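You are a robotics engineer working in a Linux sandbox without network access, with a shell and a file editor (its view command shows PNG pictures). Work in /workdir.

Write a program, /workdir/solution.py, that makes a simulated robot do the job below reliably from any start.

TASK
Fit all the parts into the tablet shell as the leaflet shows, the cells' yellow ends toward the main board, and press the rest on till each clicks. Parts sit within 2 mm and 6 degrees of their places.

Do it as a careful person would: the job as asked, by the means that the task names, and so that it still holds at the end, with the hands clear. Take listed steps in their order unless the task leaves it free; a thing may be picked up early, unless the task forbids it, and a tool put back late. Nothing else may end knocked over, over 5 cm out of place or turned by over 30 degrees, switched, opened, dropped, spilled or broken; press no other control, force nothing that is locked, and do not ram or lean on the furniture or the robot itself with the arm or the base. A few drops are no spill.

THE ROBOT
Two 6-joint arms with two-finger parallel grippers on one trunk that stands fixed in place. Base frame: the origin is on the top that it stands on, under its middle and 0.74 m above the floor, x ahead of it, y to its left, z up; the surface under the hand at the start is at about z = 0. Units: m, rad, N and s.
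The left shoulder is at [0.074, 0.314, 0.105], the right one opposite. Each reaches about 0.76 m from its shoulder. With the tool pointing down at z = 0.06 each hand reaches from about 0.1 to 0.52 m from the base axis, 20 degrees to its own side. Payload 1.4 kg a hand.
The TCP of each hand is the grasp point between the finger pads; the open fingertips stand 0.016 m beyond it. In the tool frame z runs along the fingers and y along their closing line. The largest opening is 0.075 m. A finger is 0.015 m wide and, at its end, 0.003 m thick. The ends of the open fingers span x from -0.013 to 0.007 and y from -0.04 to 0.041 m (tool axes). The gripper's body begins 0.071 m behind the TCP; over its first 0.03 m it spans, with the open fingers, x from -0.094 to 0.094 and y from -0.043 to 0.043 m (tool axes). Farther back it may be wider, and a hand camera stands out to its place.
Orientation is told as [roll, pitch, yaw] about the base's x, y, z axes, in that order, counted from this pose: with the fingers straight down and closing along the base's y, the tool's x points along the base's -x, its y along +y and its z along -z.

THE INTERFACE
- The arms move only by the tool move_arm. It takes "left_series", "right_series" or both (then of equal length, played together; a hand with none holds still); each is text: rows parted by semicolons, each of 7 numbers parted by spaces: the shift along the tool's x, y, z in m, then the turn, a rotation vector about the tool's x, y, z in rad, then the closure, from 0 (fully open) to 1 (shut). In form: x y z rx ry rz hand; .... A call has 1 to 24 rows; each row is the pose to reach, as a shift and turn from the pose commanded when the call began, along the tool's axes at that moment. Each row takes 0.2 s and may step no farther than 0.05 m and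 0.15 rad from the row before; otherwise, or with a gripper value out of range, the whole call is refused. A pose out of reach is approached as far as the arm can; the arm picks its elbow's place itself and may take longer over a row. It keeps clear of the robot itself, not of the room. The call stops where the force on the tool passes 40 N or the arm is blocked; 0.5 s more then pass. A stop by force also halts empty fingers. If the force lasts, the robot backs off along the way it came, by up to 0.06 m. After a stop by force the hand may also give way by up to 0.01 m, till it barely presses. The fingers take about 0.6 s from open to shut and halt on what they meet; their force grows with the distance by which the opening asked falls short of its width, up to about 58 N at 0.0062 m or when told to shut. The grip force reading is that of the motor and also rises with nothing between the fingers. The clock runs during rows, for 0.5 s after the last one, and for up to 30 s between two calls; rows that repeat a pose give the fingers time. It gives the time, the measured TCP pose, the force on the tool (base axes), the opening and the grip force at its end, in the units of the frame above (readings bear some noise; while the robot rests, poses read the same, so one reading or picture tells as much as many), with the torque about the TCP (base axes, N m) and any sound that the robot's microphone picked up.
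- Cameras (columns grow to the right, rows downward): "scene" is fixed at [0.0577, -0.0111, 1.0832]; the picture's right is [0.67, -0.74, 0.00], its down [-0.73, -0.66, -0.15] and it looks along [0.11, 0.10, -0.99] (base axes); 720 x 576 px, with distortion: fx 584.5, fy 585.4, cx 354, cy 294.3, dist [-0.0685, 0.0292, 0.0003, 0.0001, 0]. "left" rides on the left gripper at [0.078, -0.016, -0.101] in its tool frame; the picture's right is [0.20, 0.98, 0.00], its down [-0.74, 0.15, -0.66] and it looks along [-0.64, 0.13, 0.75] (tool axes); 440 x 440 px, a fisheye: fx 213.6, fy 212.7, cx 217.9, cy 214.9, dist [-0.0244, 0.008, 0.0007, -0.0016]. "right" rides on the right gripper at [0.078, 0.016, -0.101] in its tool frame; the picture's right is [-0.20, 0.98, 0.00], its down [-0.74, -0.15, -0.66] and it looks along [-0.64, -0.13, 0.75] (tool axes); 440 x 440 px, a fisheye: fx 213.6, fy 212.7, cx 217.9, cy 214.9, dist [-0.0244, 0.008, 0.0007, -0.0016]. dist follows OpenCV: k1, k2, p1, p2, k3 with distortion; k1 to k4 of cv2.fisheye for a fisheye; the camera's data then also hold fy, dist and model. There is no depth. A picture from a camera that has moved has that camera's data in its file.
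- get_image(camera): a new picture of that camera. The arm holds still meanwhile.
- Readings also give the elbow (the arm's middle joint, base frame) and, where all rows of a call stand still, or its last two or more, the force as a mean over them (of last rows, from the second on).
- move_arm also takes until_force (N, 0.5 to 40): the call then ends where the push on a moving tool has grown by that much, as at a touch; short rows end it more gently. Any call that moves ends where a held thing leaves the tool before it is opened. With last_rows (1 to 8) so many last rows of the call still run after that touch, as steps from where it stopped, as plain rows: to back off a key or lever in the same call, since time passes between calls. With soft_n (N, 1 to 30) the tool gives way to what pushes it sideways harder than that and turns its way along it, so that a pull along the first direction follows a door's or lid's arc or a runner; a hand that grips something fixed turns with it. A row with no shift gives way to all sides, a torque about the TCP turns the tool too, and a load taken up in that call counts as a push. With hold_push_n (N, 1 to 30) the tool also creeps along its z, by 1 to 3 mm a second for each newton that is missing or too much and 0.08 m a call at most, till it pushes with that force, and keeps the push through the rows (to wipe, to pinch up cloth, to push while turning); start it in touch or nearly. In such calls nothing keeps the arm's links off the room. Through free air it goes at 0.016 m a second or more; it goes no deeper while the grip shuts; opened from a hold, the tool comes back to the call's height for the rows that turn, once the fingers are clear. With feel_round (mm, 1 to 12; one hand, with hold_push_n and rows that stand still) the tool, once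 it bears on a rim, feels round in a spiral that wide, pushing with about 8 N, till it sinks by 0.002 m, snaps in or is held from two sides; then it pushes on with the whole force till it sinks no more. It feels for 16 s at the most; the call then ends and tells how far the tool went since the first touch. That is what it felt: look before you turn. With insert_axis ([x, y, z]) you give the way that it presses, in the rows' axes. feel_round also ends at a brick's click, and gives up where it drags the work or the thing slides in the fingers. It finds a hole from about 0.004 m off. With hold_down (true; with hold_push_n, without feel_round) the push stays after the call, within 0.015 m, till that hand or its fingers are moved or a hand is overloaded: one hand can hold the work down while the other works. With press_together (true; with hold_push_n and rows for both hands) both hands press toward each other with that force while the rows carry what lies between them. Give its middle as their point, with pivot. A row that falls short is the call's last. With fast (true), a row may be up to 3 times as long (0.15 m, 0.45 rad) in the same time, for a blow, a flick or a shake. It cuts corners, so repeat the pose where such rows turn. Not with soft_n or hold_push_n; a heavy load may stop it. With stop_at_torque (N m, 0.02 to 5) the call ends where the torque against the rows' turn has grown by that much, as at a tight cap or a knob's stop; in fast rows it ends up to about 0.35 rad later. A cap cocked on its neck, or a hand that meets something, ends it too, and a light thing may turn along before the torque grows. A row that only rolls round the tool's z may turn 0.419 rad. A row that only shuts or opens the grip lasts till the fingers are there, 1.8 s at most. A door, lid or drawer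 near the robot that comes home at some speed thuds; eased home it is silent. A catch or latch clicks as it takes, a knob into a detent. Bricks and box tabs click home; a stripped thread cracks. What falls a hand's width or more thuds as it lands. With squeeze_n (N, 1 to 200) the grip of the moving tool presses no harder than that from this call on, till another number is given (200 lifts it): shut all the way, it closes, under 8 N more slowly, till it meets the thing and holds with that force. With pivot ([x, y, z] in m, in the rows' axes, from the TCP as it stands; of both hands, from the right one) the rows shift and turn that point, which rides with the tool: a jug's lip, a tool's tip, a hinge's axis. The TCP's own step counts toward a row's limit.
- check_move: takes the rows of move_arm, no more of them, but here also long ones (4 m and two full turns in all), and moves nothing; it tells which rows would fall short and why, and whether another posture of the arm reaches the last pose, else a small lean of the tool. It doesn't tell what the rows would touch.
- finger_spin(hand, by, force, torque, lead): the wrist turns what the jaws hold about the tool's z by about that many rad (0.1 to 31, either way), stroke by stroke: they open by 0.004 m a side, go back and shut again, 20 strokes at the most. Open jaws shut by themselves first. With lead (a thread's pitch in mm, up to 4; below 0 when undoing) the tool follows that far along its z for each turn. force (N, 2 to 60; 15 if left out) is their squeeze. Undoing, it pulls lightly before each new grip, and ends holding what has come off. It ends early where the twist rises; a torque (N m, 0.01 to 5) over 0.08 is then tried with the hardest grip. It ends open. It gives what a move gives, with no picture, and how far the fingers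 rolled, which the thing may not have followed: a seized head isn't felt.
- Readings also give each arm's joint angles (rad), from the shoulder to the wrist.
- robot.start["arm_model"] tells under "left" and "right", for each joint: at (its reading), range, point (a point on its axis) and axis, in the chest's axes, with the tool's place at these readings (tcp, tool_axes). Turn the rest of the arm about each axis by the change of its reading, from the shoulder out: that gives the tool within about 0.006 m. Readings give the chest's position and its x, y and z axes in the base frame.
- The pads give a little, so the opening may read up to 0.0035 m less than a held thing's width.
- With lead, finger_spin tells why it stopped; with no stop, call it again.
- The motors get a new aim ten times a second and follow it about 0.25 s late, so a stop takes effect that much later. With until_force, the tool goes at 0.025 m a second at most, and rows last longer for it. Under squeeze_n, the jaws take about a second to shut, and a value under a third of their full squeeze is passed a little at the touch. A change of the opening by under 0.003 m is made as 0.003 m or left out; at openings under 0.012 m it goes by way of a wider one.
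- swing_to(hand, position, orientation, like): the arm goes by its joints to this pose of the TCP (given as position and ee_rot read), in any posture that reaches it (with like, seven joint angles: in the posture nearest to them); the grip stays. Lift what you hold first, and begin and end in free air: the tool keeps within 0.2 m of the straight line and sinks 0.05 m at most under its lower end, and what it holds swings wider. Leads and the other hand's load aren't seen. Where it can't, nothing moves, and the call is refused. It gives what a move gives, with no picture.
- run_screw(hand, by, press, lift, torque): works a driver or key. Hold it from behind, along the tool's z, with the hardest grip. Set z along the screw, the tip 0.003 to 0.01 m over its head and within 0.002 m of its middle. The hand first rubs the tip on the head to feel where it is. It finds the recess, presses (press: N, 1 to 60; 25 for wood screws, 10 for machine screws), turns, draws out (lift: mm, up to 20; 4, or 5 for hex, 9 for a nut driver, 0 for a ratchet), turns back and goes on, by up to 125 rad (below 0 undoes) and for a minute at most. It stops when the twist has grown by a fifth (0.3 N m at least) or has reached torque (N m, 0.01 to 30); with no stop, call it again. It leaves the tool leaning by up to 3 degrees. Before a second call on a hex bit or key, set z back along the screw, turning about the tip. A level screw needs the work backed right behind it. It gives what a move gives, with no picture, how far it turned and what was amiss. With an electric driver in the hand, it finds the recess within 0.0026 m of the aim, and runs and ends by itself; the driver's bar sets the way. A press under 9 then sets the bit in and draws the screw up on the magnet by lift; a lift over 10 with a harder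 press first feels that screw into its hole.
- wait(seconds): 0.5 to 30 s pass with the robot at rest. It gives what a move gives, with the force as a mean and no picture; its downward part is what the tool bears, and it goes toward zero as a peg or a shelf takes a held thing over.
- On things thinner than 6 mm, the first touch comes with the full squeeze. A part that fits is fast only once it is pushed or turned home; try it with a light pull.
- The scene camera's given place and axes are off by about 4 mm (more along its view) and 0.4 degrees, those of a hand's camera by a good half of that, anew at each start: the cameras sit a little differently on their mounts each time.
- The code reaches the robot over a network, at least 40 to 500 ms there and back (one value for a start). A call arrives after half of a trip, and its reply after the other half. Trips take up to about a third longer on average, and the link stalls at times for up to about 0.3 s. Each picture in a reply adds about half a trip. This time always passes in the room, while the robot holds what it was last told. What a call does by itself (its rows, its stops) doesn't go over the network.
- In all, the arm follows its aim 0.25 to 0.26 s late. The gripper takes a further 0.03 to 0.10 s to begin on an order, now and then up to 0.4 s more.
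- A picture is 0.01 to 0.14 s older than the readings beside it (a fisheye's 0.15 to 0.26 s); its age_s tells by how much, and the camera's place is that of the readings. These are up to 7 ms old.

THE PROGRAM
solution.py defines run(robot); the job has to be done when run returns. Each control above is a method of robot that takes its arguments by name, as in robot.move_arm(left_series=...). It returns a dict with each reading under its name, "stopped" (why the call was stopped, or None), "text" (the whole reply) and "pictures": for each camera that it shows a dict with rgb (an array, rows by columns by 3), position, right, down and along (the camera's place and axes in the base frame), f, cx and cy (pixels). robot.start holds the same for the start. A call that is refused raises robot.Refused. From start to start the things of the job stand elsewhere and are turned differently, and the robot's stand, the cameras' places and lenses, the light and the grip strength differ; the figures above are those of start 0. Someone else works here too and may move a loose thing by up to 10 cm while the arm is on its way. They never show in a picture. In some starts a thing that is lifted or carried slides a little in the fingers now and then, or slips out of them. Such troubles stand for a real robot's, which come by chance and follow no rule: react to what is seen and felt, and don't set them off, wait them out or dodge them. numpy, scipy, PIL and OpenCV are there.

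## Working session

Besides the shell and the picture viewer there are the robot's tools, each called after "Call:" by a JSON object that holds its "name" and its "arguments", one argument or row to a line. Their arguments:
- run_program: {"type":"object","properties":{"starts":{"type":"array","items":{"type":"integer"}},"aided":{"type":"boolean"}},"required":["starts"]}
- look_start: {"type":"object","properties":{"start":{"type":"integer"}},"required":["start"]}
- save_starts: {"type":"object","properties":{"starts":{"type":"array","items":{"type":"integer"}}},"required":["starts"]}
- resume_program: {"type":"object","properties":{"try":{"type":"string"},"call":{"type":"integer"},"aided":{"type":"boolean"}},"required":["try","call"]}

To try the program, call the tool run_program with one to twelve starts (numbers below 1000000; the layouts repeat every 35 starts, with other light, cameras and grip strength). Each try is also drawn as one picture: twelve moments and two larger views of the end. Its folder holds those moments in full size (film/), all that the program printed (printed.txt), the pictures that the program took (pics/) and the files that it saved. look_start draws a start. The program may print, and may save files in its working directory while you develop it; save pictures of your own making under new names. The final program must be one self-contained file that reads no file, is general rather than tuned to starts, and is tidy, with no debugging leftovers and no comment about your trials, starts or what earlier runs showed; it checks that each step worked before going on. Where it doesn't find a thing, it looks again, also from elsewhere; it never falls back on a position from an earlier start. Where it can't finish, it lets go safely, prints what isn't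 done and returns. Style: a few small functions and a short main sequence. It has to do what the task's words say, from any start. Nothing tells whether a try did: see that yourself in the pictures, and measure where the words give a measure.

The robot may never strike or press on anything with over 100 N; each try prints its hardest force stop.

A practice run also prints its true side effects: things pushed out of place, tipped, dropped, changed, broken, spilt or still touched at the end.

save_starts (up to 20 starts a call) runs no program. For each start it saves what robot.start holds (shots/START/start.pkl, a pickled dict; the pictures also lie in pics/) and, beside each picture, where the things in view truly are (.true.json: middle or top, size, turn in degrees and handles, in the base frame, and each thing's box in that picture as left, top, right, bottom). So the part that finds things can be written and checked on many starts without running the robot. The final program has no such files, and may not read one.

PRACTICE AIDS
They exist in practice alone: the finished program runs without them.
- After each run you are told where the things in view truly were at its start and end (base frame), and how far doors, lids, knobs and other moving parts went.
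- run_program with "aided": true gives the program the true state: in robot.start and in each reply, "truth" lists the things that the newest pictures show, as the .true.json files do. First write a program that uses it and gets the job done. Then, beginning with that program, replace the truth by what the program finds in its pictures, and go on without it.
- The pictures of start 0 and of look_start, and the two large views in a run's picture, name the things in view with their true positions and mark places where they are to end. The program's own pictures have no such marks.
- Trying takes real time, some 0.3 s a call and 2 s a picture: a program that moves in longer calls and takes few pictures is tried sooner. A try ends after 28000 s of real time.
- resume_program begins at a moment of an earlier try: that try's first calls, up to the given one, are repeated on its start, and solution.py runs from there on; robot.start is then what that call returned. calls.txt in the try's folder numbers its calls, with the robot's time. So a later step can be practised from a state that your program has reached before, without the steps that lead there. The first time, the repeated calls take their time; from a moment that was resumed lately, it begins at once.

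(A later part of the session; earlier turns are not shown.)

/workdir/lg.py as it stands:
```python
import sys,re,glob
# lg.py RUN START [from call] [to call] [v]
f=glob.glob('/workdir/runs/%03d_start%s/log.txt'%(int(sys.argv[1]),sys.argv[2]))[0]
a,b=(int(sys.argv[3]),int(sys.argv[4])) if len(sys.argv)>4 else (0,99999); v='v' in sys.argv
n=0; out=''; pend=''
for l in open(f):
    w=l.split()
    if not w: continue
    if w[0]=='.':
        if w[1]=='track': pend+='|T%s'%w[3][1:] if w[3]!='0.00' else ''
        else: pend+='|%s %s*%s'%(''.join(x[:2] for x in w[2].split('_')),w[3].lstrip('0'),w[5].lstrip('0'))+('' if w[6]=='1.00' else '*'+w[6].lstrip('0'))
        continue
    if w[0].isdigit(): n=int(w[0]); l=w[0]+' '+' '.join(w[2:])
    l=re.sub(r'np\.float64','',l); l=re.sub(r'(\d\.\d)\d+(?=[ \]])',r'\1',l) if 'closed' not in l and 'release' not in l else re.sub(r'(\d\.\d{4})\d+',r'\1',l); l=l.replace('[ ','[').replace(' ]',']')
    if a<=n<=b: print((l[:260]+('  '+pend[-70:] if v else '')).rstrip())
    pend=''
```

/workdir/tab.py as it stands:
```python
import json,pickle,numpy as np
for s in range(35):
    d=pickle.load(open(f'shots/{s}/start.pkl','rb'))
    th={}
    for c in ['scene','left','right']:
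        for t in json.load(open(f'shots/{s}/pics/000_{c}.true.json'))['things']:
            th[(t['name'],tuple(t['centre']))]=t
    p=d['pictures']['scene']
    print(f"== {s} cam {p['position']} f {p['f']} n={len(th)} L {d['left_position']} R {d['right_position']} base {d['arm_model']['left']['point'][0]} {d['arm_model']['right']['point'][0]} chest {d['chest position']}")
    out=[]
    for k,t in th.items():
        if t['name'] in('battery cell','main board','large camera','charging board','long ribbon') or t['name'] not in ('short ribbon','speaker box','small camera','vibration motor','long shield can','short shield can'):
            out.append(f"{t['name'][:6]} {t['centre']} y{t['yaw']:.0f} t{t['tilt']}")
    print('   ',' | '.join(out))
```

```bash
cd /workdir; python3 ls.py 24; python3 lg.py 24 174 690 900 | cut -c1-220 | head -150
```

```text
140 | 16:mabo R8 !chk R8 R6 cd~pP+ | 79:chbo | 124:ce | 153:ce | 184:mo | 227:laca | 264:smca L8 !chk L8 !chk L8 !chk L9 !chk L9 !chk L10 cdpP+ | 305:sp | 336:sp | 376:sp | 412:sp | 449:loca R4 c~dpP+ | 501:shca | 539:lori | 573:shri | 607:shri L3 !chk R4 END645
144 |  !lean !lean f | 34:mabo R6 cdpP+ | 80:chbo | 124:ce | 156:ce R1 !reach | 165:ce R2 !chk R2 !reach | 176:ce R2 !chk R2 !chk | 216:mo L1 c~~~d | 259:mo L1 | 281:mo L1~ | 298:mo L1 c~~~d | 355:mo L1~ | 374:mo L1 | 398:mo L1 !chk L1 !chk L1 !chk L2 !chk L2~ | 421:mo R2~ | 438:mo R2~ | 464:mo L2 | 488:mo L2 c~~~d | 539:mo L2~pppp | 587:mo L2 c~~~d | 644:mo L2~ | 659:mo R2~ END684
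146 | ValueError: need at least one array to concatenate |  END14
150 | 29:mabo R4 f | 36:mabo | 77:chbo L1 !chk L2 !chk L2 !chk R2 cd | 110:chbo R1 !chk L1 !thud END155
160 | 15:mabo R9 | 23:mabo R7 f R4~ | 36:mabo | 76:chbo | 111:ce R3~ | 130:ce | 163:ce | 204:mo | 243:laca R1 f | 251:laca R1 f R1~ | 274:laca R1 f | 308:laca R1 f f | 323:laca R4 R1~ | 350:laca R1~ | 371:laca R2~ | 394:laca R2 !chk R2 c | 412:laca R2~ | 423:laca R2~ | 446:laca R3~ | 461:laca R3~ | 482:laca R3 | 510:laca R4 !chk R4~ | 522:laca R4~ END534
174 | 17:mabo R5 cd | 42:mabo | 90:chbo | 129:ce L4 | 161:ce | 191:mo | 233:laca L1 cdpppp | 274:laca L1 c | 291:laca | 327:smca | 372:sp | 407:sp | 440:sp | 479:sp | 515:loca L3~ c~dP+ | 559:shca L2 c~d | 583:shca L6 cdpP+ | 617:lori | 657:shri | 697:shri L4 c !reach !reach !reach !reachd !reach !reach !lean !lean !lean !lean !lean !reach !reach f | 745:shri L3 !chk L4 !chk R4 cd~pP+ | 792:sp R3 cdpppppppp !reachpppp | 874:sp L2 c | 899:sp L2 c | 913:sp L4~~ END958
691 miss [-0.1 0.3 0.0 1.3 5.2 0.1] 0.81
692 press (0, 0) 13 [1.7 1.9 9.2] []
693 press (0, 0) 22 [0.1 0.3 16.1] ['snap']
697 DONE short ribbon [0.1 -0.0 0.0 0.0 -0. 12.3]
697 PART short ribbon 0
697 plan 4.1 left lean -0.3 (1, 0, np.False_) False [-40. 25.4 22.9]
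706 miss [3.2 0.1 2.7 2.7 8.9 2.9] 0.64
708 miss [0.6 0.6 0.5 0.8 -1.5 2.6] 0.70
710 miss [2.2 -0.9 2.4 1.6 4.9 -6.3] 0.54
712 miss [2.6 -1.1 0.6 3.0 7.5 -1.8] 0.57
714 miss [2.6 -1.1 0.6 4.1 5.5 -1.5] 0.56
715 closed 0.0296 [-2.6 1.13 -0.63] plan z -1.7 [-0.9 4.7 0.2]
716 ! move_arm ['left hand out of reach, approached as far as the arm can: row 1 (row 1: the arm would meet the other arm; short by 0.0 m and 0.0 rad)']
718 ! move_arm ['left hand out of reach, approached as far as the arm can: row 1 (row 1: the arm would meet the other arm; short by 0.0 m and 0.0 rad)']
720 ! move_arm ['left hand out of reach, approached as far as the arm can: row 1 (row 1: the arm would meet the other arm; short by 0.0 m and 0.0 rad)']
722 ! move_arm ['left hand out of reach, approached as far as the arm can: row 1 (row 1: the arm would meet the other arm; short by 0.0 m and 0.0 rad)']
723 drop [315.6 -85.2 -6.2 -4.1 3.7 104.6]
725 ! move_arm ['left hand out of reach, approached as far as the arm can: row 1 (row 1: the arm would meet the other arm; short by 0.0 m and 0.0 rad)']
728 ! move_arm ['left hand out of reach, approached as far as the arm can: row 1 (row 1: the arm would meet the other arm; short by 0.0 m and 0.0 rad)']
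730 ! move_arm ['right hand out of reach, approached as far as the arm can: row 2 (row 2: the arm would meet the other arm; short by 0.0 m and 0.1 rad)', 'the left forearm leant on something, up to 20 N']
731 ! swing_to ['the left forearm leant on something, up to 10 N']
732 ! move_arm ['the left forearm leant on something, up to 9 N']
733 ! swing_to ['the left forearm leant on something, up to 9 N']
735 ! move_arm ['the left forearm leant on something, up to 10 N']
737 ! move_arm ['left hand out of reach, approached as far as the arm can: row 19 (row 19: the arm would meet the other arm; short by 0.0 m and 0.0 rad)']
739 ! move_arm ['right hand out of reach, approached as far as the arm can: row 2 (row 2: the arm would meet the other arm; short by 0.0 m and 0.1 rad)']
745 settled [11.6 11.2]
745 found short ribbon score 0.6 [250.2 -176.9 12.4] -83.68517556437311
745 lies [311.2 -85.8 -10.7 17.7 -11.0 100.2]
745 PART short ribbon 1
745 plan 3.7 left lean -0.2 (1, 0, np.False_) False [-40. 25.4 22.9]
747 ! check_move ['left hand would fall short: row 9 (row 9: the arm would meet the other arm; short by 0.0 m and 0.1 rad; no clear posture reaches the last pose from here; it does with the tool turned by [-0.262, -0.017
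747 plan 4.1 left lean -0.3 (1, 0, np.False_) False [-40. 25.4 22.9]
748 ! check_move ['left hand would fall short: row 9 (row 9: the arm would meet the other arm; short by 0.0 m and 0.0 rad; no clear posture reaches the last pose from here; it does with the tool turned by [-0.175, -0.192
748 plan 4.5 right lean -0.3 (1, 2, np.False_) False [-40. 25.4 22.9]
755 miss [-0.4 -1.1 0.3 -9.9 4.1 -2.7] 0.85
757 miss [0.0 0.2 0.5 4.3 10.6 1.5] 0.68
758 closed 0.0296 [-0.04 -0.25 -0.54] plan z -1.7 [0.6 0.7 0.8]
761 in hand [0.08 0.01 0.69 -19.92 1.1 -8.14] release 0.0061 0.47
763 miss [3.1 -1.1 -6.4 -6.5 -2.7 -2.7] 0.47
765 miss [1.2 0.4 1.0 4.1 7.8 -2.9] 0.48
767 miss [-0.2 1.4 5.9 9.7 8.5 -1.3] 0.50
769 miss [0.0 0.4 0.2 2.8 5.1 -0.7] 0.44
769 drop [0.0 0.4 6.4 2.8 5.1 -0.7]
771 late [-0. -0.0 0.0 -0.0 0. -0.]
774 lies [-0.0 0.3 1.4 4.8 10.3 5.7]
778 laid [0.2 0.3 1.5 4.2 15.1 3.1]
780 miss [1.1 0.1 0.6 -2.8 5.8 2.6] 0.48
782 miss [1.7 -0.0 2.8 -1.8 4.4 2.5] 0.50
784 miss [2.0 0.4 1.9 -3.8 7.3 3.2] 0.47
786 miss [0.8 -0.0 0.8 -1.4 3.0 2.2] 0.46
787 press (0, 0) 13 [0.9 0.7 7.6] []
788 press (0, 0) 22 [-1.6 -3.8 16.2] ['snap']
792 DONE short ribbon [-0.0 0.1 0.0 0.4 0.1 3.4]
792 PART spreader 0
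792 plan 3.4 right lean -0.2 (2, 2, np.False_) False [0. 54. 23.6]
799 miss [0.6 0.2 -1.1 7.5 2.2 3.9] 0.76
801 miss [1.1 0.9 0.0 4.9 0.7 0.6] 0.74
802 closed 0.0174 [-1.14 -0.94 -0.1] plan z -3.0 [-1.1 0.2 0.8]
805 in hand [-1.78 0.16 1.18 -0.66 4.81 -12.12] release 0.0034 0.69
807 miss [-0.9 -0.2 -3.3 -0.5 -8.7 -1.8] 0.62
809 miss [-1.8 0.4 -1.0 7.5 -3.7 -2.6] 0.54
811 miss [0.2 -0.5 -0.5 3.6 1.5 2.1] 0.65
813 miss [-0.2 0.6 1.3 -2.1 4.6 -2.8] 0.76
815 miss [0.1 0.9 1.2 0.0 3.5 -0.9] 0.76
817 miss [1.2 0.0 -1.0 -4.1 0.2 -1.5] 0.77
819 miss [0.9 0.2 -0.5 -2.3 -3. -0.7] 0.58
821 miss [0.7 0.1 -0.9 -3.7 -3.5 3.6] 0.69
821 drop [0.7 0.1 2.4 -3.7 -3.5 3.6]
824 lies [1.5 -0.1 0.2 -3.0 -1.4 4.7]
828 laid [1.6 -0.1 0.2 -3.3 -1.0 8.1]
830 miss [-0.1 0.5 0.9 -1.6 1.6 -0.7] 0.93
831 press (0, 0) 13 [-0.1 0.7 8.7] []
832 press (0, 0) 22 [-1.9 -0.9 19.6] []
833 press (0, 0) 30 [-4.1 -4.7 24.3] []
834 press (0, 0) 30 [-6.4 -6.8 28.2] []
842 laid [1.5 0.1 0.1 -7.4 -3.7 10.5]
844 miss [0.0 0.6 1.1 -1.1 -7.9 1.1] 0.95
845 press (-16, 0) 13 [0.4 1.2 8.7] []
846 press (-16, 0) 22 [-2. -2.1 16.5] []
847 press (-16, 0) 30 [-4.7 -5.9 24.5] []
848 press (-16, 0) 30 [-4.9 -6.4 29.2] []
851 ! move_arm ["right hand out of reach, approached as far as the arm can: row 3 (row 3: the arm can't take that pose from this posture; short by 0.0 m and 0.0 rad)"]
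856 laid [1.4 0.2 0.1 -12.0 -1.7 16.3]
858 miss [-1.9 -0.8 -1.8 1.6 -7.1 0.4] 0.92
860 miss [1.6 -0.1 2.4 -2.5 7.2 2.0] 0.91
862 miss [0.4 1.1 2.5 1.9 2.1 -3.1] 0.94
864 miss [0.3 1.3 -0.3 1.1 4.0 -3.2] 0.94
866 miss [-0.4 0.9 0.5 -2.9 -1.5 -1.5] 0.89
867 press (16, 0) 13 [-0.3 2.1 8.9] []
868 press (16, 0) 22 [-1.5 -0.6 17.2] []
869 press (16, 0) 30 [-5.1 -4.9 24.9] []
870 press (16, 0) 30 [-5.8 -6.1 28.3] []
874 PART spreader 1
874 plan 2.3 left lean 0.0 (1, 0, np.False_) True [0. 54. 23.6]
883 miss [0.7 -1.7 -0.9 4.5 -2.3 -3.1] 0.82
885 miss [-1.9 2.1 0.5 1.6 -2.4 -0.9] 0.76
887 miss [-2.2 1.2 1.3 0.6 -0.8 2.4] 0.84
889 miss [-1.1 -0.0 -0.1 2.0 -1.5 2.5] 0.79
891 miss [-0.1 -0.0 -2.6 -1.7 -0.5 -1.2] 0.76
893 miss [-0.1 -0.0 -2.5 -0.0 -1.0 3.4] 0.76
895 closed 0.0 [0.14 0.09 4.53] plan z -3.0 [-0.3 0.4 2.7]
899 lies [1.9 -0.0 0.0 -4.6 9.0 17.6]
899 PART spreader 2
899 plan 2.6 left lean 0.0 (2, 0, np.False_) True [0. 54. 23.6]
```

```bash
cd /workdir; python3 lg.py 24 144 0 36 v | cut -c1-250; python3 lg.py 24 146 0 36 v | cut -c1-250 | tail -8; python3 lg.py 24 160 0 36 v | cut -c1-250; python3 lg.py 24 160 108 130 v | cut -c1-250; cat dev/t50.py; cat dev/ov.py
```

```text
7 found shell score 0.9 [313.5 -13.6 0.] -89.16767559553244  |sh .94*.99|sh .12*.04|sh .94*.99|sh .09*.11|sh .94*.99|sh .12*.49
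8 scene [313.0 -9.3 0.0] -89.648679939739  |T.92
10 settled [3.8 -0.6]  .69|ce .85*.84*.80|ce .22*.27|ce .73*.45|ce .44*.39*.00|ce .88*.85*.80
10 found cell score 0.6 [61.5 138.3 0.0] -67.7332808550533
13 found left tray score 0.9 [344.9 253.4 0.0] -83.89864374970779  7*.99|letr .15*.00|letr .97*.99|letr .25*.04|letr .97*.99|letr .12*.03
13 settled [116.1 -133.5]  *.92|ce .72*.05|ce .73*.42|ce .68*.11|ce .78*.42|ce .57*.00|ce .95*.91
13 found cell score 0.8 [419.6 354.9 7.4] -34.20090238813477
16 found right tray score 0.7 [307.0 -275.1 -0.1] -96.83289241314753  .00|ritr .07*.98|ritr .79*1.00|ritr .07*.98|ritr .79*1.00|ritr .07*.98
31 ! move_arm ['the right forearm leant on something, up to 18 N']  3|T.87|mabo .23*.01*.99|mabo .21*.04|mabo .27*.02*.00|mabo .47*.28*.12
32 ! swing_to ['the right forearm leant on something, up to 15 N']
34 settled [7.3 7.9]  08*.91|mabo .27*.06*.78|mabo .69*.16*.08|mabo .73*.00*.02|mabo .99*.98
34 found main board score 0.9 [151.1 -371.0 -0.6] -75.4651899561794
34 PART main board 0
34 plan 6.5 right lean 0.1 (5, 0, np.False_) True [0. 48. 19.3]
    sketch = fit(self.world, view, things, wanted, rough + attempt)
  File "solution.py", line 562, in fit
    if not sketch.trace(wanted):
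           ~~~~~~~~~~~~^^^^^^^^
  File "solution.py", line 421, in trace
    lines = np.concatenate(lines)
ValueError: need at least one array to concatenate
14 END cpu 4.066803528
7 found shell score 0.8 [313.2 -413.7 0.0] -92.33618857966795  |sh .89*1.00|sh .30*.00|sh .89*1.00|sh .32*.00|sh .89*1.00|sh .31*.00
8 scene [321.1 -409.9 0.0] -89.61725546225367  |T.59
10 found right tray score 0.7 [235.5 -650.3 -0.4] -93.67572778778329  3*.99|ritr .36*.96|ritr .73*.99|ritr .36*.96|ritr .72*.99|ritr .37*.96
12 found left tray score 0.9 [341.4 -160.2 0.1] -91.50278290989073  .00|letr .36*.93|letr .96*1.00|letr .33*.93|letr .97*1.00|letr .36*.93
12 settled [-16.5 16.6]  |ce .18*.44*.00|ce .46*.06|ce .23*.00|ce .73*.08|ce .54*.00|ce .78*.90
12 found cell score 0.7 [303.9 60.5 1.3] -22.621284321754235
14 found main board score 0.6 [196.6 -832.7 -0.1] -24.61715155515952  79|mabo .10*.02*.00|mabo .33*.02*.00|mabo .23*.14*.00|mabo .80*.98*.78
15 found cell score 0.7 [218.5 -314.8 0.3] -127.33174444817953  |T.76|ce .84*.92*.91|ce .54*.03|ce .63*.00*.00|ce .80*.89*.91
15 PART main board 0
15 plan 9.0 right lean -0.4 (2, 0, np.False_) True [0. 48. 19.3]
22 miss [3.8 2.4 1.4 4.8 -11.0 -2.7] 0.00  |T.55|mabo .84*.97*.98|T.59|mabo .18*.02*.00
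23 lies [421. -179.4 -19.4 0.5 21.4 1175.6]
23 PART main board 1
23 plan 7.9 right lean -0.3 (7, 0, np.False_) True [0. 48. 19.3]
27 settled [-11.7 -10.7]  02*.54|mabo .47*.09*.98|mabo .22*.00*.00|mabo .09*.04*.00|mabo .92*.96
27 found main board score 0.8 [159.1 -794.0 0.6] -24.60406700830724
27 plan 4.4 right lean -0.2 (6, 0, np.False_) True [0. 48. 19.3]
33 late [-0. 0.0 -0.0 0.0 -0. 0.]  |T.71|mabo .91*.97
36 lies [386.0 -220. -19.9 -12.2 -0.6 1128.0]
36 PART main board 2
36 plan 4.4 right lean -0.3 (0, 0, np.False_) True [0. 48. 19.3]
108 press (-9, 0) 13 [-1.1 0.4 12.5] ['snap']
111 DONE charging board [0.3 0.1 0.1 -0.0 -0.2 0.9]  |T.93|chbo .78*.94*.81
111 PART cell 0
111 plan 3.5 right lean 0.2 (3, 0, np.True_) False [-40. -14. 18.]
118 miss [-0.1 1.5 0.6 -0.5 3.1 -1.6] 0.81  |T.86|ce .87*.93*.94|T.78|ce .87*.92*.97
120 miss [1.1 -0.6 -0.4 0.9 1.9 -2.2] 0.84  |T.75|ce .91*.92*.98
122 miss [-0.1 0.4 -5.1 -4.2 -3.0 -0.6] 0.75  |T.84|ce .79*.95*.97
124 miss [-0.0 0.4 -5.1 -4.9 -1.1 0.3] 0.76  |T.84|ce .80*.95*.97
126 miss [0.1 0.5 -5.2 -5.4 -0.8 3.3] 0.79  |T.83|ce .82*.96*.97
127 late [-0.0 -0.0 -0.0 0.0 -0.0 -0.0]
130 lies [-52.5 -94.7 -14.3 74.7 24.3 -655.7]
130 PART cell 1
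130 plan 3.8 right lean 0.1 (3, 0, np.False_) False [-40. -14. 18.]
from rl import *
import sys
R=Run(int(sys.argv[1]),sys.argv[2]); key=sys.argv[5]
for c in range(int(sys.argv[3]),int(sys.argv[4])+1):
    n,k,r=R.calls[c-1]
    if isinstance(r,str): print(c,n,r[:80]); continue
    side='left' if 'left_series' in k or k.get('camera')=='left' or k.get('hand')=='left' else 'right'
    t=[(x['centre'],x['yaw'],x['tilt'],x['foot_top_z']) for x in r.get('truth',[]) if key in x['name']]
    print(c,n,side,r.get('t'),r.get(side+'_position'),r.get(side+'_grip_width'),r.get(side+'_contact_force'),[l for l in r['text'].split('\n') if 'heard' in l],t)
from rl import *
import sys
# ov.py RUN START calls [name] [size] [raw]
R=Run(int(sys.argv[1]),sys.argv[2]); ims=[]; size=int(sys.argv[5]) if len(sys.argv)>5 else 400
for c in eval(sys.argv[3]):
    c=max(k for k in R.by if k<=c); w,v,B,name=R.case(c); name=sys.argv[4] if len(sys.argv)>4 and sys.argv[4]!='-' else name
    T=[b for b in B if b.name==name]; eye=v.camera.pose(); T=[min(T,key=lambda b:norm(b.pose()[:3,3]-apply(eye,[0,.03,.12])))]
    for d in ((0,1) if 'raw' in sys.argv else (1,)): ims.append(wire(v,B,T,size=size,draw=d))
save('a',grid(ims,min(len(ims),max(1,1300//size))))
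```

```bash
cd /workdir; python3 lg.py 24 146 0 14 v | head; grep -n "\. " runs/024_start146/log.txt | head -30; ls runs/024_start146/pics; cat dev/rl.py; python3 tab.py | head -40
```

```text
13 found shell score 0.9 [204.1 -402.2 -0.0] -92.5611527130455  1|sh .95*1.00|sh .31*.16|sh .95*1.00|sh .54*.17|sh .95*1.00|sh .40*.19
14 Traceback (most recent call last):
  File "solution.py", line 1513, in run
    try: job(LOG)
         ~~~^^^^^
  File "solution.py", line 1483, in run
    bench.survey()
    ~~~~~~~~~~~~^^
  File "solution.py", line 1144, in survey
    self.orient(self.scene())
1:            . track shell 0.00 0.00
2:            . match shell 0.31 317 0.03 1.00 305 224
3:            . match shell 0.36 351 0.02 1.00 292 139
4:            . match shell 0.35 316 0.00 1.00 306 219
5:            . match shell 0.34 333 0.01 1.00 318 159
6:            . match shell 0.37 319 0.02 1.00 306 223
7:            . match shell 0.32 351 0.02 1.00 302 132
8:            . track shell 0.00 0.00
9:            . match shell 0.26 144 0.45 1.00 337 -368
10:            . match shell 0.10 810 0.08 1.00 272 40
11:            . match shell 0.26 140 0.00 1.00 355 -398
12:            . match shell 0.11 810 0.10 1.00 267 39
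13:            . match shell 0.22 248 0.00 1.00 322 -377
14:            . match shell 0.15 938 0.01 1.00 202 151
15:            . track shell 0.00 0.00
16:            . match shell 0.95 619 1.00 1.00 204 -402
17:            . match shell 0.31 330 0.16 1.00 518 -694
18:            . match shell 0.95 619 1.00 1.00 204 -402
19:            . match shell 0.54 111 0.17 1.00 517 -673
20:            . match shell 0.95 619 1.00 1.00 204 -402
21:            . match shell 0.40 324 0.19 1.00 522 -698
000_left.json
000_left.png
000_right.json
000_right.png
000_scene.json
000_scene.png
002_left.json
002_left.png
004_right.json
004_right.png
008_right.json
008_right.png
012_left.json
012_left.png
016_right.json
016_right.png
017_scene.json
017_scene.png
from dv import *
import core,glob,json
core.note=print; core.record=lambda *a:0
class Run:
    def __init__(s,run,start):
        s.dir=glob.glob(f'/workdir/runs/{run:03d}_start{start}')[0]; s.calls,s.fits=pickle.load(open(s.dir+'/log.pkl','rb'))
        s.by={}
        for f in s.fits: s.by[f[1].get('call',0)]=f
    def rgb(s,call):
        if not hasattr(s,'files'): s.files=dict(zip([i+1 for i,c in enumerate(s.calls) if c[0]=='get_image'],sorted(glob.glob(s.dir+'/pics/*.png'),key=lambda f:int(f.split('/')[-1].split('_')[0]))[3:]))
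        return cv2.imread(s.files[call])[...,::-1].copy()
    def truth(s,call): return s.calls[call-1][2].get('truth')
    def case(s,call,shapes=None,f=None):
        """world with camera fixed and each body free at its logged pose"""
        what,pic,gain,cam,name,a,bodies=f or s.by[call]; w=World(); C=Camera(w,None,cam,[0]*6); C.gain=gain; B=[]; k=-1
        for n,slot,pose,parent,local in bodies:
            b=Body(w,None,pose,[0]*6,finger_shape(k) if n=='finger' else (shapes or SHAPES)[n]); b.name=b.kind=n; b.was=parent; b.id=slot; B.append(b)
            if n=='finger': k=1
        return w,View({**pic,'rgb':s.rgb(call)},C),B,name
def wire(v,B,wanted,k=4,pad=14,bright=1,draw=True,size=None):
    sk=Sketch(v,B); sk.trace(wanted); sk.compare(2,.25); sk.pull(np.zeros(len(sk.points)),.5)
    uv=v.project(np.concatenate([apply(inv(v.camera.pose())@b.pose(),np.concatenate([s.corners for s in b.solids])) for b in wanted]))
    lo=np.maximum(0,uv.min(0)-pad).astype(int); hi=np.minimum(np.array(v.free.shape[::-1]),uv.max(0)+pad).astype(int)
    if size: k=max(1,int(size/max(hi-lo)))
    return overlay(sk if draw else None,k,(*lo,*hi),v,bright)
== 0 cam [ 0.0577 -0.0111  1.0832] f 584.5 n=16 L [0.2226, 0.509, 0.1171] R [0.3953, -0.2961, 0.1231] base [0.06, 0.3, -0.0409] [0.06, -0.3, -0.0409] chest [0.0, 0.0, 0.1051]
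    batter [0.433, 0.047, 0.002] y119 t0 | batter [0.334, 0.469, 0.009] y-56 t9 | main b [0.17, -0.243, 0.006] y61 t10 | large  [0.179, 0.381, 0.015] y-96 t0 | chargi [0.251, -0.131, 0.014] y72 t0 | long r [0.345, -0.281, 0.013] y-108 t0
== 1 cam [-0.0239  0.0064  1.0652] f 591.4 n=16 L [0.3975, 0.2962, 0.1043] R [0.3996, -0.296, 0.1274] base [0.06, 0.3, -0.0409] [0.06, -0.3, -0.0409] chest [0.0, -0.0, 0.1049]
    batter [0.285, 0.42, 0.006] y-137 t4 | batter [0.139, -0.042, 0.002] y135 t0 | main b [0.17, -0.222, 0.002] y-104 t0 | large  [0.25, 0.245, 0.015] y-90 t0 | chargi [0.259, -0.224, 0.014] y92 t0 | long r [0.399, -0.332, 0.013] y-88 t0
== 2 cam [-0.6387  2.3637  1.1268] f 727.5 n=16 L [0.3966, 0.2961, 0.1145] R [0.3971, -0.2965, 0.1202] base [0.06, 0.3, -0.0409] [0.06, -0.3, -0.0409] chest [-0.0002, -0.0001, 0.1049]
    batter [0.534, 0.239, 0.002] y-27 t0 | batter [0.167, -0.095, 0.002] y63 t0 | main b [0.166, -0.223, 0.002] y-139 t0 | chargi [0.218, -0.367, 0.014] y93 t0 | long r [0.358, -0.475, 0.013] y-87 t0 | copper [0.337, -0.385, 0.013] y-87 t0 | blue p [0.417, 0.334, 0.004] y-90 t90 | blue p [0.417, 0.386, 0.005] y-90 t90
== 3 cam [-0.0331 -0.141   1.0262] f 462.2 n=16 L [0.3968, 0.2954, 0.1207] R [0.3972, -0.2962, 0.1259] base [0.06, 0.3, -0.0409] [0.06, -0.3, -0.0409] chest [0.0, -0.0001, 0.1049]
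    batter [0.507, 0.432, 0.002] y119 t0 | batter [0.098, 0.112, 0.002] y153 t0 | main b [0.431, 0.08, 0.005] y-51 t4 | large  [0.207, 0.361, 0.015] y-95 t0 | chargi [0.216, -0.12, 0.014] y86 t0 | long r [0.343, -0.242, 0.013] y-94 t0
== 4 cam [-0.0899 -0.0526  1.0319] f 635.9 n=16 L [0.3969, 0.2963, 0.1152] R [0.3974, -0.2958, 0.1206] base [0.06, 0.3, -0.0409] [0.06, -0.3, -0.0409] chest [-0.0001, 0.0001, 0.1051]
    batter [0.423, 0.354, 0.01] y-35 t10 | batter [0.065, 0.138, 0.002] y-68 t0 | main b [0.15, -0.373, 0.002] y-76 t0 | large  [0.263, 0.244, 0.015] y-84 t0 | chargi [0.232, -0.218, 0.014] y83 t0 | long r [0.352, -0.348, 0.013] y-97 t0
== 5 cam [-0.1086  0.3069  1.0205] f 723.7 n=16 L [0.3933, 0.2962, 0.1152] R [0.3977, -0.2962, 0.1204] base [0.06, 0.3, -0.0409] [0.06, -0.3, -0.0409] chest [-0.0, 0.0001, 0.1049]
    batter [0.384, -0.037, 0.005] y-31 t5 | batter [0.483, -0.129, 0.002] y-32 t0 | main b [0.136, -0.611, 0.002] y101 t0 | large  [0.173, -0.086, 0.015] y-107 t0 | chargi [0.273, -0.637, 0.014] y92 t0 | long r [0.411, -0.746, 0.013] y-88 t0
== 6 cam [-0.4063 -0.3457  1.5003] f 727.5 n=16 L [0.3974, 0.2962, 0.1234] R [0.3067, -0.2965, 0.125] base [0.06, 0.3, -0.0409] [0.06, -0.3, -0.0409] chest [-0.0, -0.0, 0.1049]
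    batter [0.229, -0.008, 0.002] y104 t0 | batter [-0.044, -0.344, 0.002] y-174 t0 | main b [0.054, -0.45, 0.002] y142 t0 | large  [0.15, -0.155, 0.015] y-90 t0 | chargi [0.072, -0.647, 0.014] y82 t0 | long r [0.191, -0.778, 0.013] y-98 t0
== 7 cam [6.0000e-04 1.7550e-01 1.0016e+00] f 631.8 n=16 L [0.3975, 0.2951, 0.1115] R [0.3972, -0.2959, 0.1205] base [0.06, 0.3, -0.0409] [0.06, -0.3, -0.0409] chest [-0.0001, -0.0001, 0.1051]
    batter [0.423, -0.077, 0.006] y64 t5 | batter [0.214, -0.029, 0.006] y174 t6 | main b [0.358, -0.387, 0.014] y86 t1 | large  [0.199, 0.161, 0.015] y-69 t0 | chargi [0.215, -0.307, 0.014] y90 t0 | long r [0.351, -0.421, 0.013] y-90 t1
== 8 cam [-0.101   0.3272  0.9334] f 676.8 n=16 L [0.3976, 0.2953, 0.1063] R [0.3968, -0.296, 0.1213] base [0.06, 0.3, -0.0409] [0.06, -0.3, -0.0409] chest [-0.0, -0.0002, 0.1049]
    batter [0.306, 0.221, 0.006] y-41 t4 | batter [0.098, 0.093, 0.002] y-120 t0 | main b [0.297, -0.656, 0.002] y53 t0 | large  [0.245, 0.038, 0.015] y-93 t0 | chargi [0.235, -0.404, 0.014] y90 t0 | long r [0.37, -0.517, 0.013] y-90 t0
== 9 cam [0.0152 0.048  1.045 ] f 528.6 n=16 L [0.397, 0.2962, 0.1151] R [0.3975, -0.2958, 0.1207] base [0.06, 0.3, -0.0409] [0.06, -0.3, -0.0409] chest [-0.0001, 0.0001, 0.105]
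    batter [0.174, 0.169, 0.006] y84 t4 | batter [0.422, -0.015, 0.006] y-148 t5 | main b [0.107, -0.051, 0.002] y-114 t0 | large  [0.245, 0.255, 0.015] y-105 t0 | chargi [0.218, -0.283, 0.014] y77 t0 | long r [0.323, -0.425, 0.013] y-103 t0
== 10 cam [ 0.0286 -0.0278  1.1013] f 563.9 n=16 L [0.3967, 0.2958, 0.1127] R [0.3986, -0.2957, 0.1201] base [0.06, 0.3, -0.0409] [0.06, -0.3, -0.0409] chest [0.0001, 0.0001, 0.1051]
    batter [0.119, 0.458, 0.002] y-101 t0 | batter [0.16, 0.031, 0.002] y-70 t0 | main b [0.313, -0.304, 0.002] y11 t0 | large  [0.267, 0.334, 0.015] y-91 t0 | chargi [0.223, -0.104, 0.014] y90 t0 | long r [0.358, -0.219, 0.013] y-90 t0
== 11 cam [0.006  0.0657 1.1086] f 579.7 n=16 L [0.3972, 0.2996, 0.1106] R [0.1879, -0.6288, 0.1213] base [0.06, 0.3, -0.0409] [0.06, -0.3, -0.0409] chest [0.0001, 0.0001, 0.1051]
    batter [0.418, 0.173, 0.002] y-93 t0 | batter [0.367, 0.075, 0.009] y71 t12 | main b [0.141, -0.447, 0.009] y47 t10 | large  [0.148, 0.093, 0.015] y-101 t0 | chargi [0.179, -0.416, 0.015] y87 t10 | long r [0.308, -0.538, 0.013] y-93 t0
== 12 cam [ 0.0459 -0.164   1.0257] f 563.6 n=16 L [0.3934, 0.2959, 0.1126] R [0.3989, -0.2958, 0.1199] base [0.06, 0.3, -0.0409] [0.06, -0.3, -0.0409] chest [0.0, -0.0002, 0.1049]
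    batter [0.436, 0.142, 0.002] y169 t0 | batter [0.514, 0.385, 0.002] y6 t0 | main b [0.144, -0.168, 0.005] y32 t4 | large  [0.247, 0.382, 0.015] y-95 t0 | chargi [0.204, -0.121, 0.014] y87 t0 | long r [0.332, -0.241, 0.013] y-93 t0
== 13 cam [0.0139 0.0895 1.1016] f 549.6 n=16 L [0.3961, 0.2963, 0.1149] R [0.1881, -0.6277, 0.1181] base [0.06, 0.3, -0.0409] [0.06, -0.3, -0.0409] chest [0.0, -0.0001, 0.1049]
    batter [0.156, 0.091, 0.002] y172 t0 | batter [0.169, -0.068, 0.002] y-164 t0 | main b [0.415, -0.561, 0.01] y-77 t9 | large  [0.269, 0.05, 0.015] y-90 t0 | chargi [0.195, -0.471, 0.014] y108 t0 | long r [0.359, -0.538, 0.014] y-72 t9
== 14 cam [-0.1709 -0.4186  1.1232] f 531.4 n=16 L [0.3954, 0.2961, 0.1148] R [0.3876, -0.2206, 0.1207] base [0.06, 0.3, -0.0409] [0.06, -0.3, -0.0409] chest [0.0001, 0.0001, 0.1048]
    batter [0.264, 0.034, 0.002] y-11 t0 | batter [0.144, -0.072, 0.005] y-12 t5 | main b [0.095, -0.445, 0.002] y56 t0 | large  [0.207, -0.111, 0.015] y-91 t0 | chargi [0.11, -0.59, 0.014] y86 t0 | long r [0.237, -0.713, 0.013] y-94 t0
== 15 cam [-0.0729 -0.2873  1.4571] f 727.5 n=16 L [0.3992, 0.2956, 0.1137] R [0.3978, -0.2963, 0.1245] base [0.06, 0.3, -0.0409] [0.06, -0.3, -0.0409] chest [0.0001, 0.0, 0.1049]
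    batter [0.213, -0.062, 0.006] y113 t6 | batter [0.307, 0.236, 0.006] y16 t6 | main b [0.338, -0.575, 0.016] y-68 t4 | large  [0.25, 0.045, 0.015] y-90 t0 | chargi [0.193, -0.428, 0.014] y77 t0 | long r [0.298, -0.57, 0.013] y-103 t1
== 16 cam [-0.0175 -0.2021  1.1217] f 643.6 n=16 L [0.398, 0.2962, 0.1169] R [0.1599, -0.5418, 0.126] base [0.06, 0.3, -0.0409] [0.06, -0.3, -0.0409] chest [-0.0, -0.0, 0.1052]
    batter [0.084, 0.089, 0.005] y139 t4 | batter [0.453, 0.169, 0.002] y13 t0 | main b [0.206, -0.317, 0.005] y-127 t4 | large  [0.154, 0.033, 0.015] y-82 t0 | chargi [0.194, -0.446, 0.014] y96 t0 | long r [0.34, -0.545, 0.013] y-84 t0
== 17 cam [-0.0175 -0.1929  1.1689] f 518.5 n=16 L [0.3972, 0.2956, 0.1173] R [0.3955, -0.2961, 0.1229] base [0.06, 0.3, -0.0409] [0.06, -0.3, -0.0409] chest [-0.0, -0.0, 0.1049]
    batter [0.159, -0.017, 0.005] y-107 t5 | batter [0.372, -0.396, 0.006] y-106 t5 | main b [0.076, -0.698, 0.005] y-177 t4 | large  [0.207, -0.118, 0.015] y-90 t0 | chargi [0.137, -0.603, 0.014] y92 t0 | long r [0.276, -0.711, 0.013] y-88 t0
== 18 cam [ 0.0399 -0.4408  1.1381] f 482.0 n=16 L [0.3981, 0.2956, 0.1182] R [0.3969, -0.2964, 0.1214] base [0.06, 0.3, -0.0409] [0.06, -0.3, -0.0409] chest [0.0001, -0.0, 0.105]
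    batter [0.441, -0.304, 0.002] y142 t0 | batter [0.189, -0.27, 0.002] y158 t0 | main b [0.151, -0.41, 0.002] y148 t0 | large  [0.14, -0.103, 0.015] y-61 t0 | chargi [0.225, -0.532, 0.014] y80 t0 | long r [0.339, -0.667, 0.013] y-100 t0
== 19 cam [-0.1026 -0.0501  0.638 ] f 349.2 n=16 L [0.3968, 0.2957, 0.1089] R [0.3976, -0.2959, 0.1217] base [0.06, 0.3, -0.0409] [0.06, -0.3, -0.0409] chest [-0.0001, 0.0002, 0.105]
    batter [0.471, -0.074, 0.002] y162 t0 | batter [0.125, -0.099, 0.006] y-179 t5 | main b [0.106, -0.46, 0.002] y-72 t0 | large  [0.186, -0.176, 0.015] y-56 t0 | chargi [0.282, -0.627, 0.014] y66 t0 | long r [0.358, -0.786, 0.013] y-114 t0
```

```bash
cd /workdir; ls runs/024_start174 | head; cat runs/024_start174/printed.txt | tail -5 | cut -c1-300; grep -h "spreader\|lies\|laid\|drop\|press" runs/02[0-3]*/log.txt | grep -A14 "PART spreader" | grep -v "^ *\." | cut -c1-140 | head -70; cd dev; rm -f ../v/a.png; python3 ov.py 24 174 "[821,824,830]" spreader 420 raw
```

```text
calls.txt
film
film.png
log.pkl
log.txt
pics
printed.txt
solution.py
Not done: not found: spreader
 914 1022 PART spreader 0
 931 1044    drop [-0.33 -0.33  5.22 -7.25  0.08  0.  ]
 934 1047    laid [ -0.79  -0.75   1.31  -2.48  -0.04 -14.24]
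 941 1056    press (0, 0) 13 [ 0.2 -0.9 12.6] ['snap']
 944 1058    DONE spreader [-0.16 -0.   -0.04  0.04 -0.2  -7.74]
```

View /workdir/v/a.png

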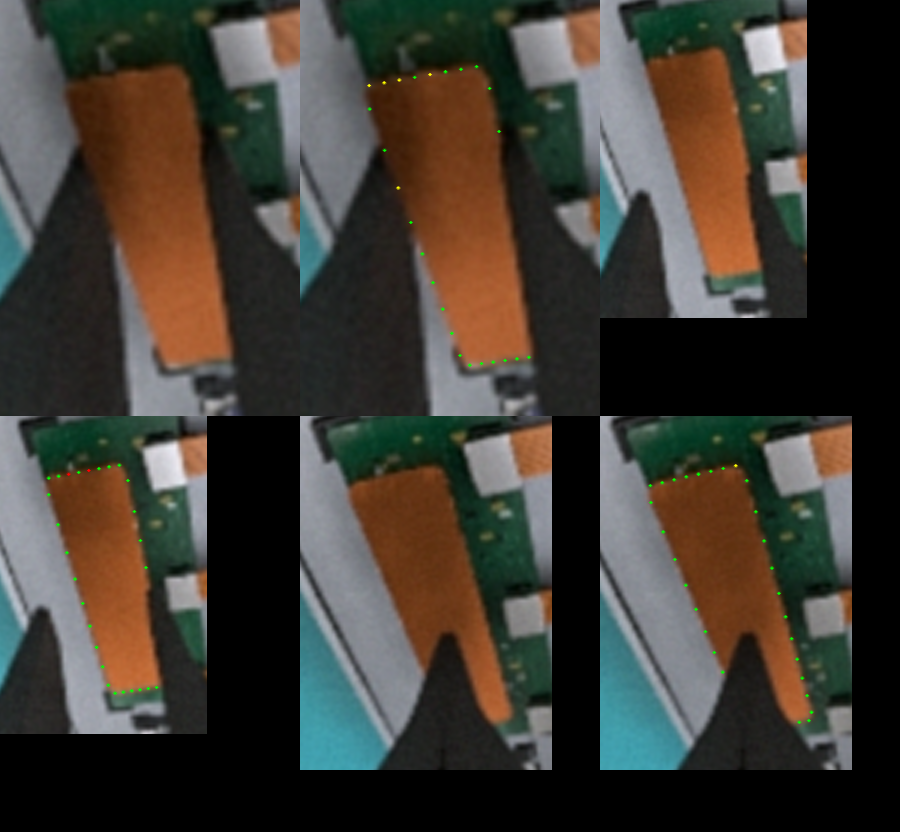

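```bash
cd /workdir; python3 lg.py 24 174 893 960 v | cut -c1-200 | head -40;  cd dev; python3 t50.py 24 174 889 897 copper | cut -c1-200; rm -f ../v/a.png; python3 ov.py 24 174 "[893,909,925]" spreader 420
```

```text
893 miss [-0.1 -0.0 -2.5 -0.0 -1.0 3.4] 0.76  |T.90|sp .76*1.00
895 closed 0.0 [0.14 0.09 4.53] plan z -3.0 [-0.3 0.4 2.7]
899 lies [1.9 -0.0 0.0 -4.6 9.0 17.6]
899 PART spreader 2
899 plan 2.6 left lean 0.0 (2, 0, np.False_) True [0. 54. 23.6]
906 miss [-0. 1.1 1.7 28.2 5.3 -7.1] 0.75  |T.92|sp .89*1.00*.91|T.93|sp .75*1.00*.85
908 miss [-1.1 -0.0 0.6 29.9 -8.3 -1.5] 0.70  |T.92|sp .70*1.00*.86
910 closed 0.0163 [1.21 -0.09 1.21] plan z -1.4 [0.5 0.7 4.9]
913 lies [1.8 -4.6 0.2 71.6 -21.2 7.3]
913 PART spreader 3
913 plan 4.0 left lean 0.2 (2, 0, np.True_) True [0. 54. 23.6]
922 late [-0. -0.0 0.0 -0.0 -0. 0.]  31*.49*.00|sp .00*.00*.00|sp .24*.02*.00|sp .70*.04*.00|sp .23*.00*.00
934 late [0. -0.0 0.0 -0.0 0. 0.]  7*.23*.00|T.96|sp .25*.00*.00|sp .54*.00*.00|sp .52*.19*.00|sp .32*.00
958 END cpu 112.879013672  57*.01*.00|sp .42*.00*.00|sp .16*.00*.00|sp .00*.00*.00|sp .56*.00*.00
889 get_image left None None None None [] []
890 move_arm left 972.1 [0.3656, 0.0982, 0.0401] 0.0256 [-0.6, 0.3, 2.0] [] []
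891 get_image left None None None None [] []
892 move_arm left 973.6 [0.3656, 0.0978, 0.0401] 0.0258 [-0.5, -0.4, 4.5] [] []
893 get_image left None None None None [] []
894 move_arm left 976.4 [0.3655, 0.0977, 0.0399] 0.0256 [1.2, -1.1, 5.7] [] []
895 move_arm left 978.6 [0.3649, 0.0981, 0.0393] 0.0 [-0.3, 0.4, 2.7] [] []
896 move_arm left 979.8 [0.3674, 0.0974, 0.0383] 0.025 [0.9, -0.9, 1.0] [] []
897 move_arm left 981.0 [0.3638, 0.1021, 0.0686] 0.025 [-0.2, 0.2, -1.8] [] []
```

View /workdir/v/a.png

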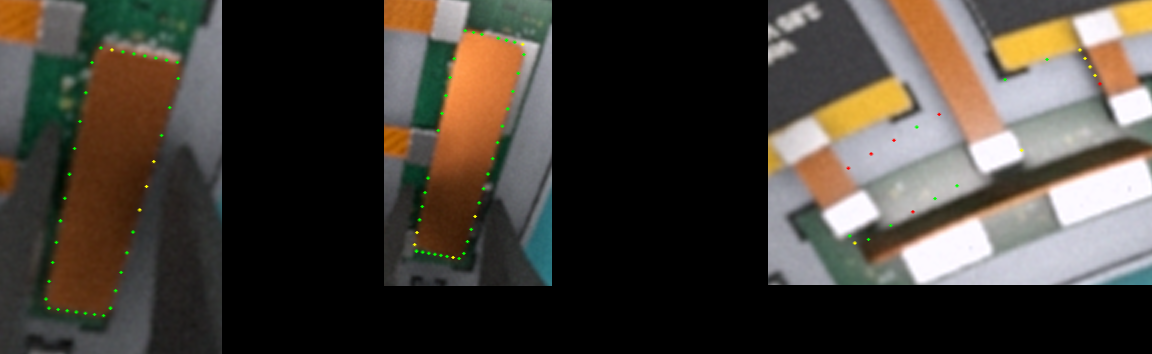

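```bash
cd /workdir; cat > st.py <<'E'
import sys,glob,re,collections,numpy as np
np.set_printoptions(precision=1,suppress=True,linewidth=200)
vec=lambda l:np.array(l[l.index('[')+1:l.index(']')].split(),float)
D=collections.defaultdict(list)
for r in map(int,sys.argv[1:]):
  for f in sorted(glob.glob('/workdir/runs/%03d_start*/log.txt'%r)):
    cur=None
    for l in open(f):
        w=l.split()
        if len(w)<3 or not w[0].isdigit(): continue
        if w[2]=='PART': cur=dict(name=' '.join(w[3:-1]),tag=f.split('/')[3][:3]+'/'+f.split('start')[1].split('/')[0]+'/'+w[0],n=0)
        elif w[2]=='drop' and '[' in l:
            cur['drop']=vec(l)
            if abs(cur['drop'][:2]).max()<5: D[cur['name']].append(cur)
        elif w[2] in('lies','laid') and w[2] not in cur: cur[w[2]]=vec(l)
        elif w[2]=='press': cur['n']+=1
        elif w[2]=='DONE': cur['done']=1
for k,v in D.items():
    ok=[c for c in v if c.get('done') and 'lies' in c]
    a=np.array([c['lies'] for c in ok]); d=np.array([c['drop'] for c in ok])
    if len(ok): print(k,len(ok),'/',len(v),'drop max',abs(d[:,:2]).max(0),'h',d[:,2].mean().round(1),'lies',a.mean(0)[[0,1,2,5]],'sd',a.std(0)[[0,1,2,5]],'presses',np.bincount([c['n'] for c in ok]))
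    for c in v:
        if not c.get('done'): print('     BAD',c['tag'],c['drop'],c.get('lies'),c['n'])
E
python3 st.py 23 24; grep -c "left the tool" runs/0{1[4-9],2*}_*/log.txt | grep -v ":0"
```

```text
main board 5 / 6 drop max [0.7 0.5] h 3.7 lies [-0.   0.1  1.1 -0.3] sd [0.2 0.1 0.2 5. ] presses [0 0 5]
     BAD 024/174/17 [ 0.6 -0.5  2.2 -7.  -5.  -1.3] [  -0.2 -199.4  -18.1  -20.1    5.6   -2.9] 0
charging board 4 / 5 drop max [0.6 0.3] h 4.8 lies [-0.1  0.1  1.3 -1.4] sd [0.4 0.2 0.2 8.8] presses [0 2 1 1]
     BAD 024/150/77 [-0.   0.1  2.7  2.1  2.3 -0.8] [  0.8 -10.9   6.5 -65.2  13.5   5.2] 0
cell 8 / 8 drop max [0.4 0.5] h 3.5 lies [-0.  -0.2  0.4  1. ] sd [0.2 0.1 0.1 3.2] presses [8]
motor 3 / 7 drop max [0.5 0.6] h 3.5 lies [ 0.1 -0.4  0.9 -1.6] sd [0.1 0.1 0.1 3.3] presses [0 1 2]
     BAD 024/144/216 [  2.4   1.2  14.    9.2 -20.9   2.5] [  4.8   6.1   3.3  34.7 -41.1   5.7] 0
     BAD 024/144/298 [-1.2  1.3  9.2 10.6 -0.3 -1.2] [-0.3  3.9  3.4  0.9 -4.5 -1.2] 0
     BAD 024/144/488 [-1.2 -2.4 10.8  0.9  4.9 -7.9] [ 0.8 -0.8  2.3 -2.  -0.  -7.9] 0
     BAD 024/144/587 [  1.2  -0.4  11.6   5.2 -14.    4.5] [ 0.7  2.4  2.2 -1.2 -0.5  4.5] 0
large camera 2 / 3 drop max [0.3 0.5] h 4.0 lies [-0.3  0.2  1.  -4.5] sd [0.1 0.2 0.1 4.1] presses [0 1 1]
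     BAD 024/174/233 [-0.1  0.5  3.8 -0.2 -6.7 -2.6] [ -0.5   1.4   0.8   2.5   8.1 -11. ] 4
small camera 2 / 2 drop max [0.4 0.3] h 3.8 lies [-0.1 -0.2  1.3  0.7] sd [0.  0.  0.2 3.3] presses [0 0 1 0 0 1]
speaker 8 / 8 drop max [0.4 0.5] h 3.4 lies [-0.   0.3  1.1 -2.5] sd [0.2 0.2 0.1 2.9] presses [0 0 6 2]
long can 2 / 2 drop max [0.3 0.2] h 5.7 lies [-0.1  0.   1.4 -7.9] sd [0.7 0.2 0.3 0.1] presses [0 1 1]
short can 2 / 3 drop max [0.3 0.6] h 3.8 lies [-0.5 -0.9  0.1  2.4] sd [0.9 0.1 0.  0. ] presses [0 1 1]
     BAD 024/174/559 [ 0.1  0.4  4.  -5.  -7.6  1.4] [-2.4  2.7 -0.2 -7.4 -7.1 27.2] 0
long ribbon 2 / 2 drop max [0.4 0.5] h 3.6 lies [0.1 0.8 0.9 5.3] sd [0.  0.2 0.  4.4] presses [0 2]
short ribbon 3 / 3 drop max [0.5 0.4] h 6.0 lies [ 0.2  0.2  1.3 11.2] sd [ 0.2  0.2  0.1 21.4] presses [0 0 3]
     BAD 024/174/792 [ 0.7  0.1  2.4 -3.8 -3.6  3.6] [ 1.5 -0.1  0.3 -3.  -1.5  4.7] 12
runs/014_start36/log.txt:2
runs/015_start36/log.txt:3
runs/015_start49/log.txt:4
runs/017_start71/log.txt:4
runs/017_start78/log.txt:1
runs/018_start106/log.txt:2
runs/018_start71/log.txt:29
runs/019_start71/log.txt:18
runs/021_start71/log.txt:12
runs/022_start71/log.txt:2
runs/022_start78/log.txt:5
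```

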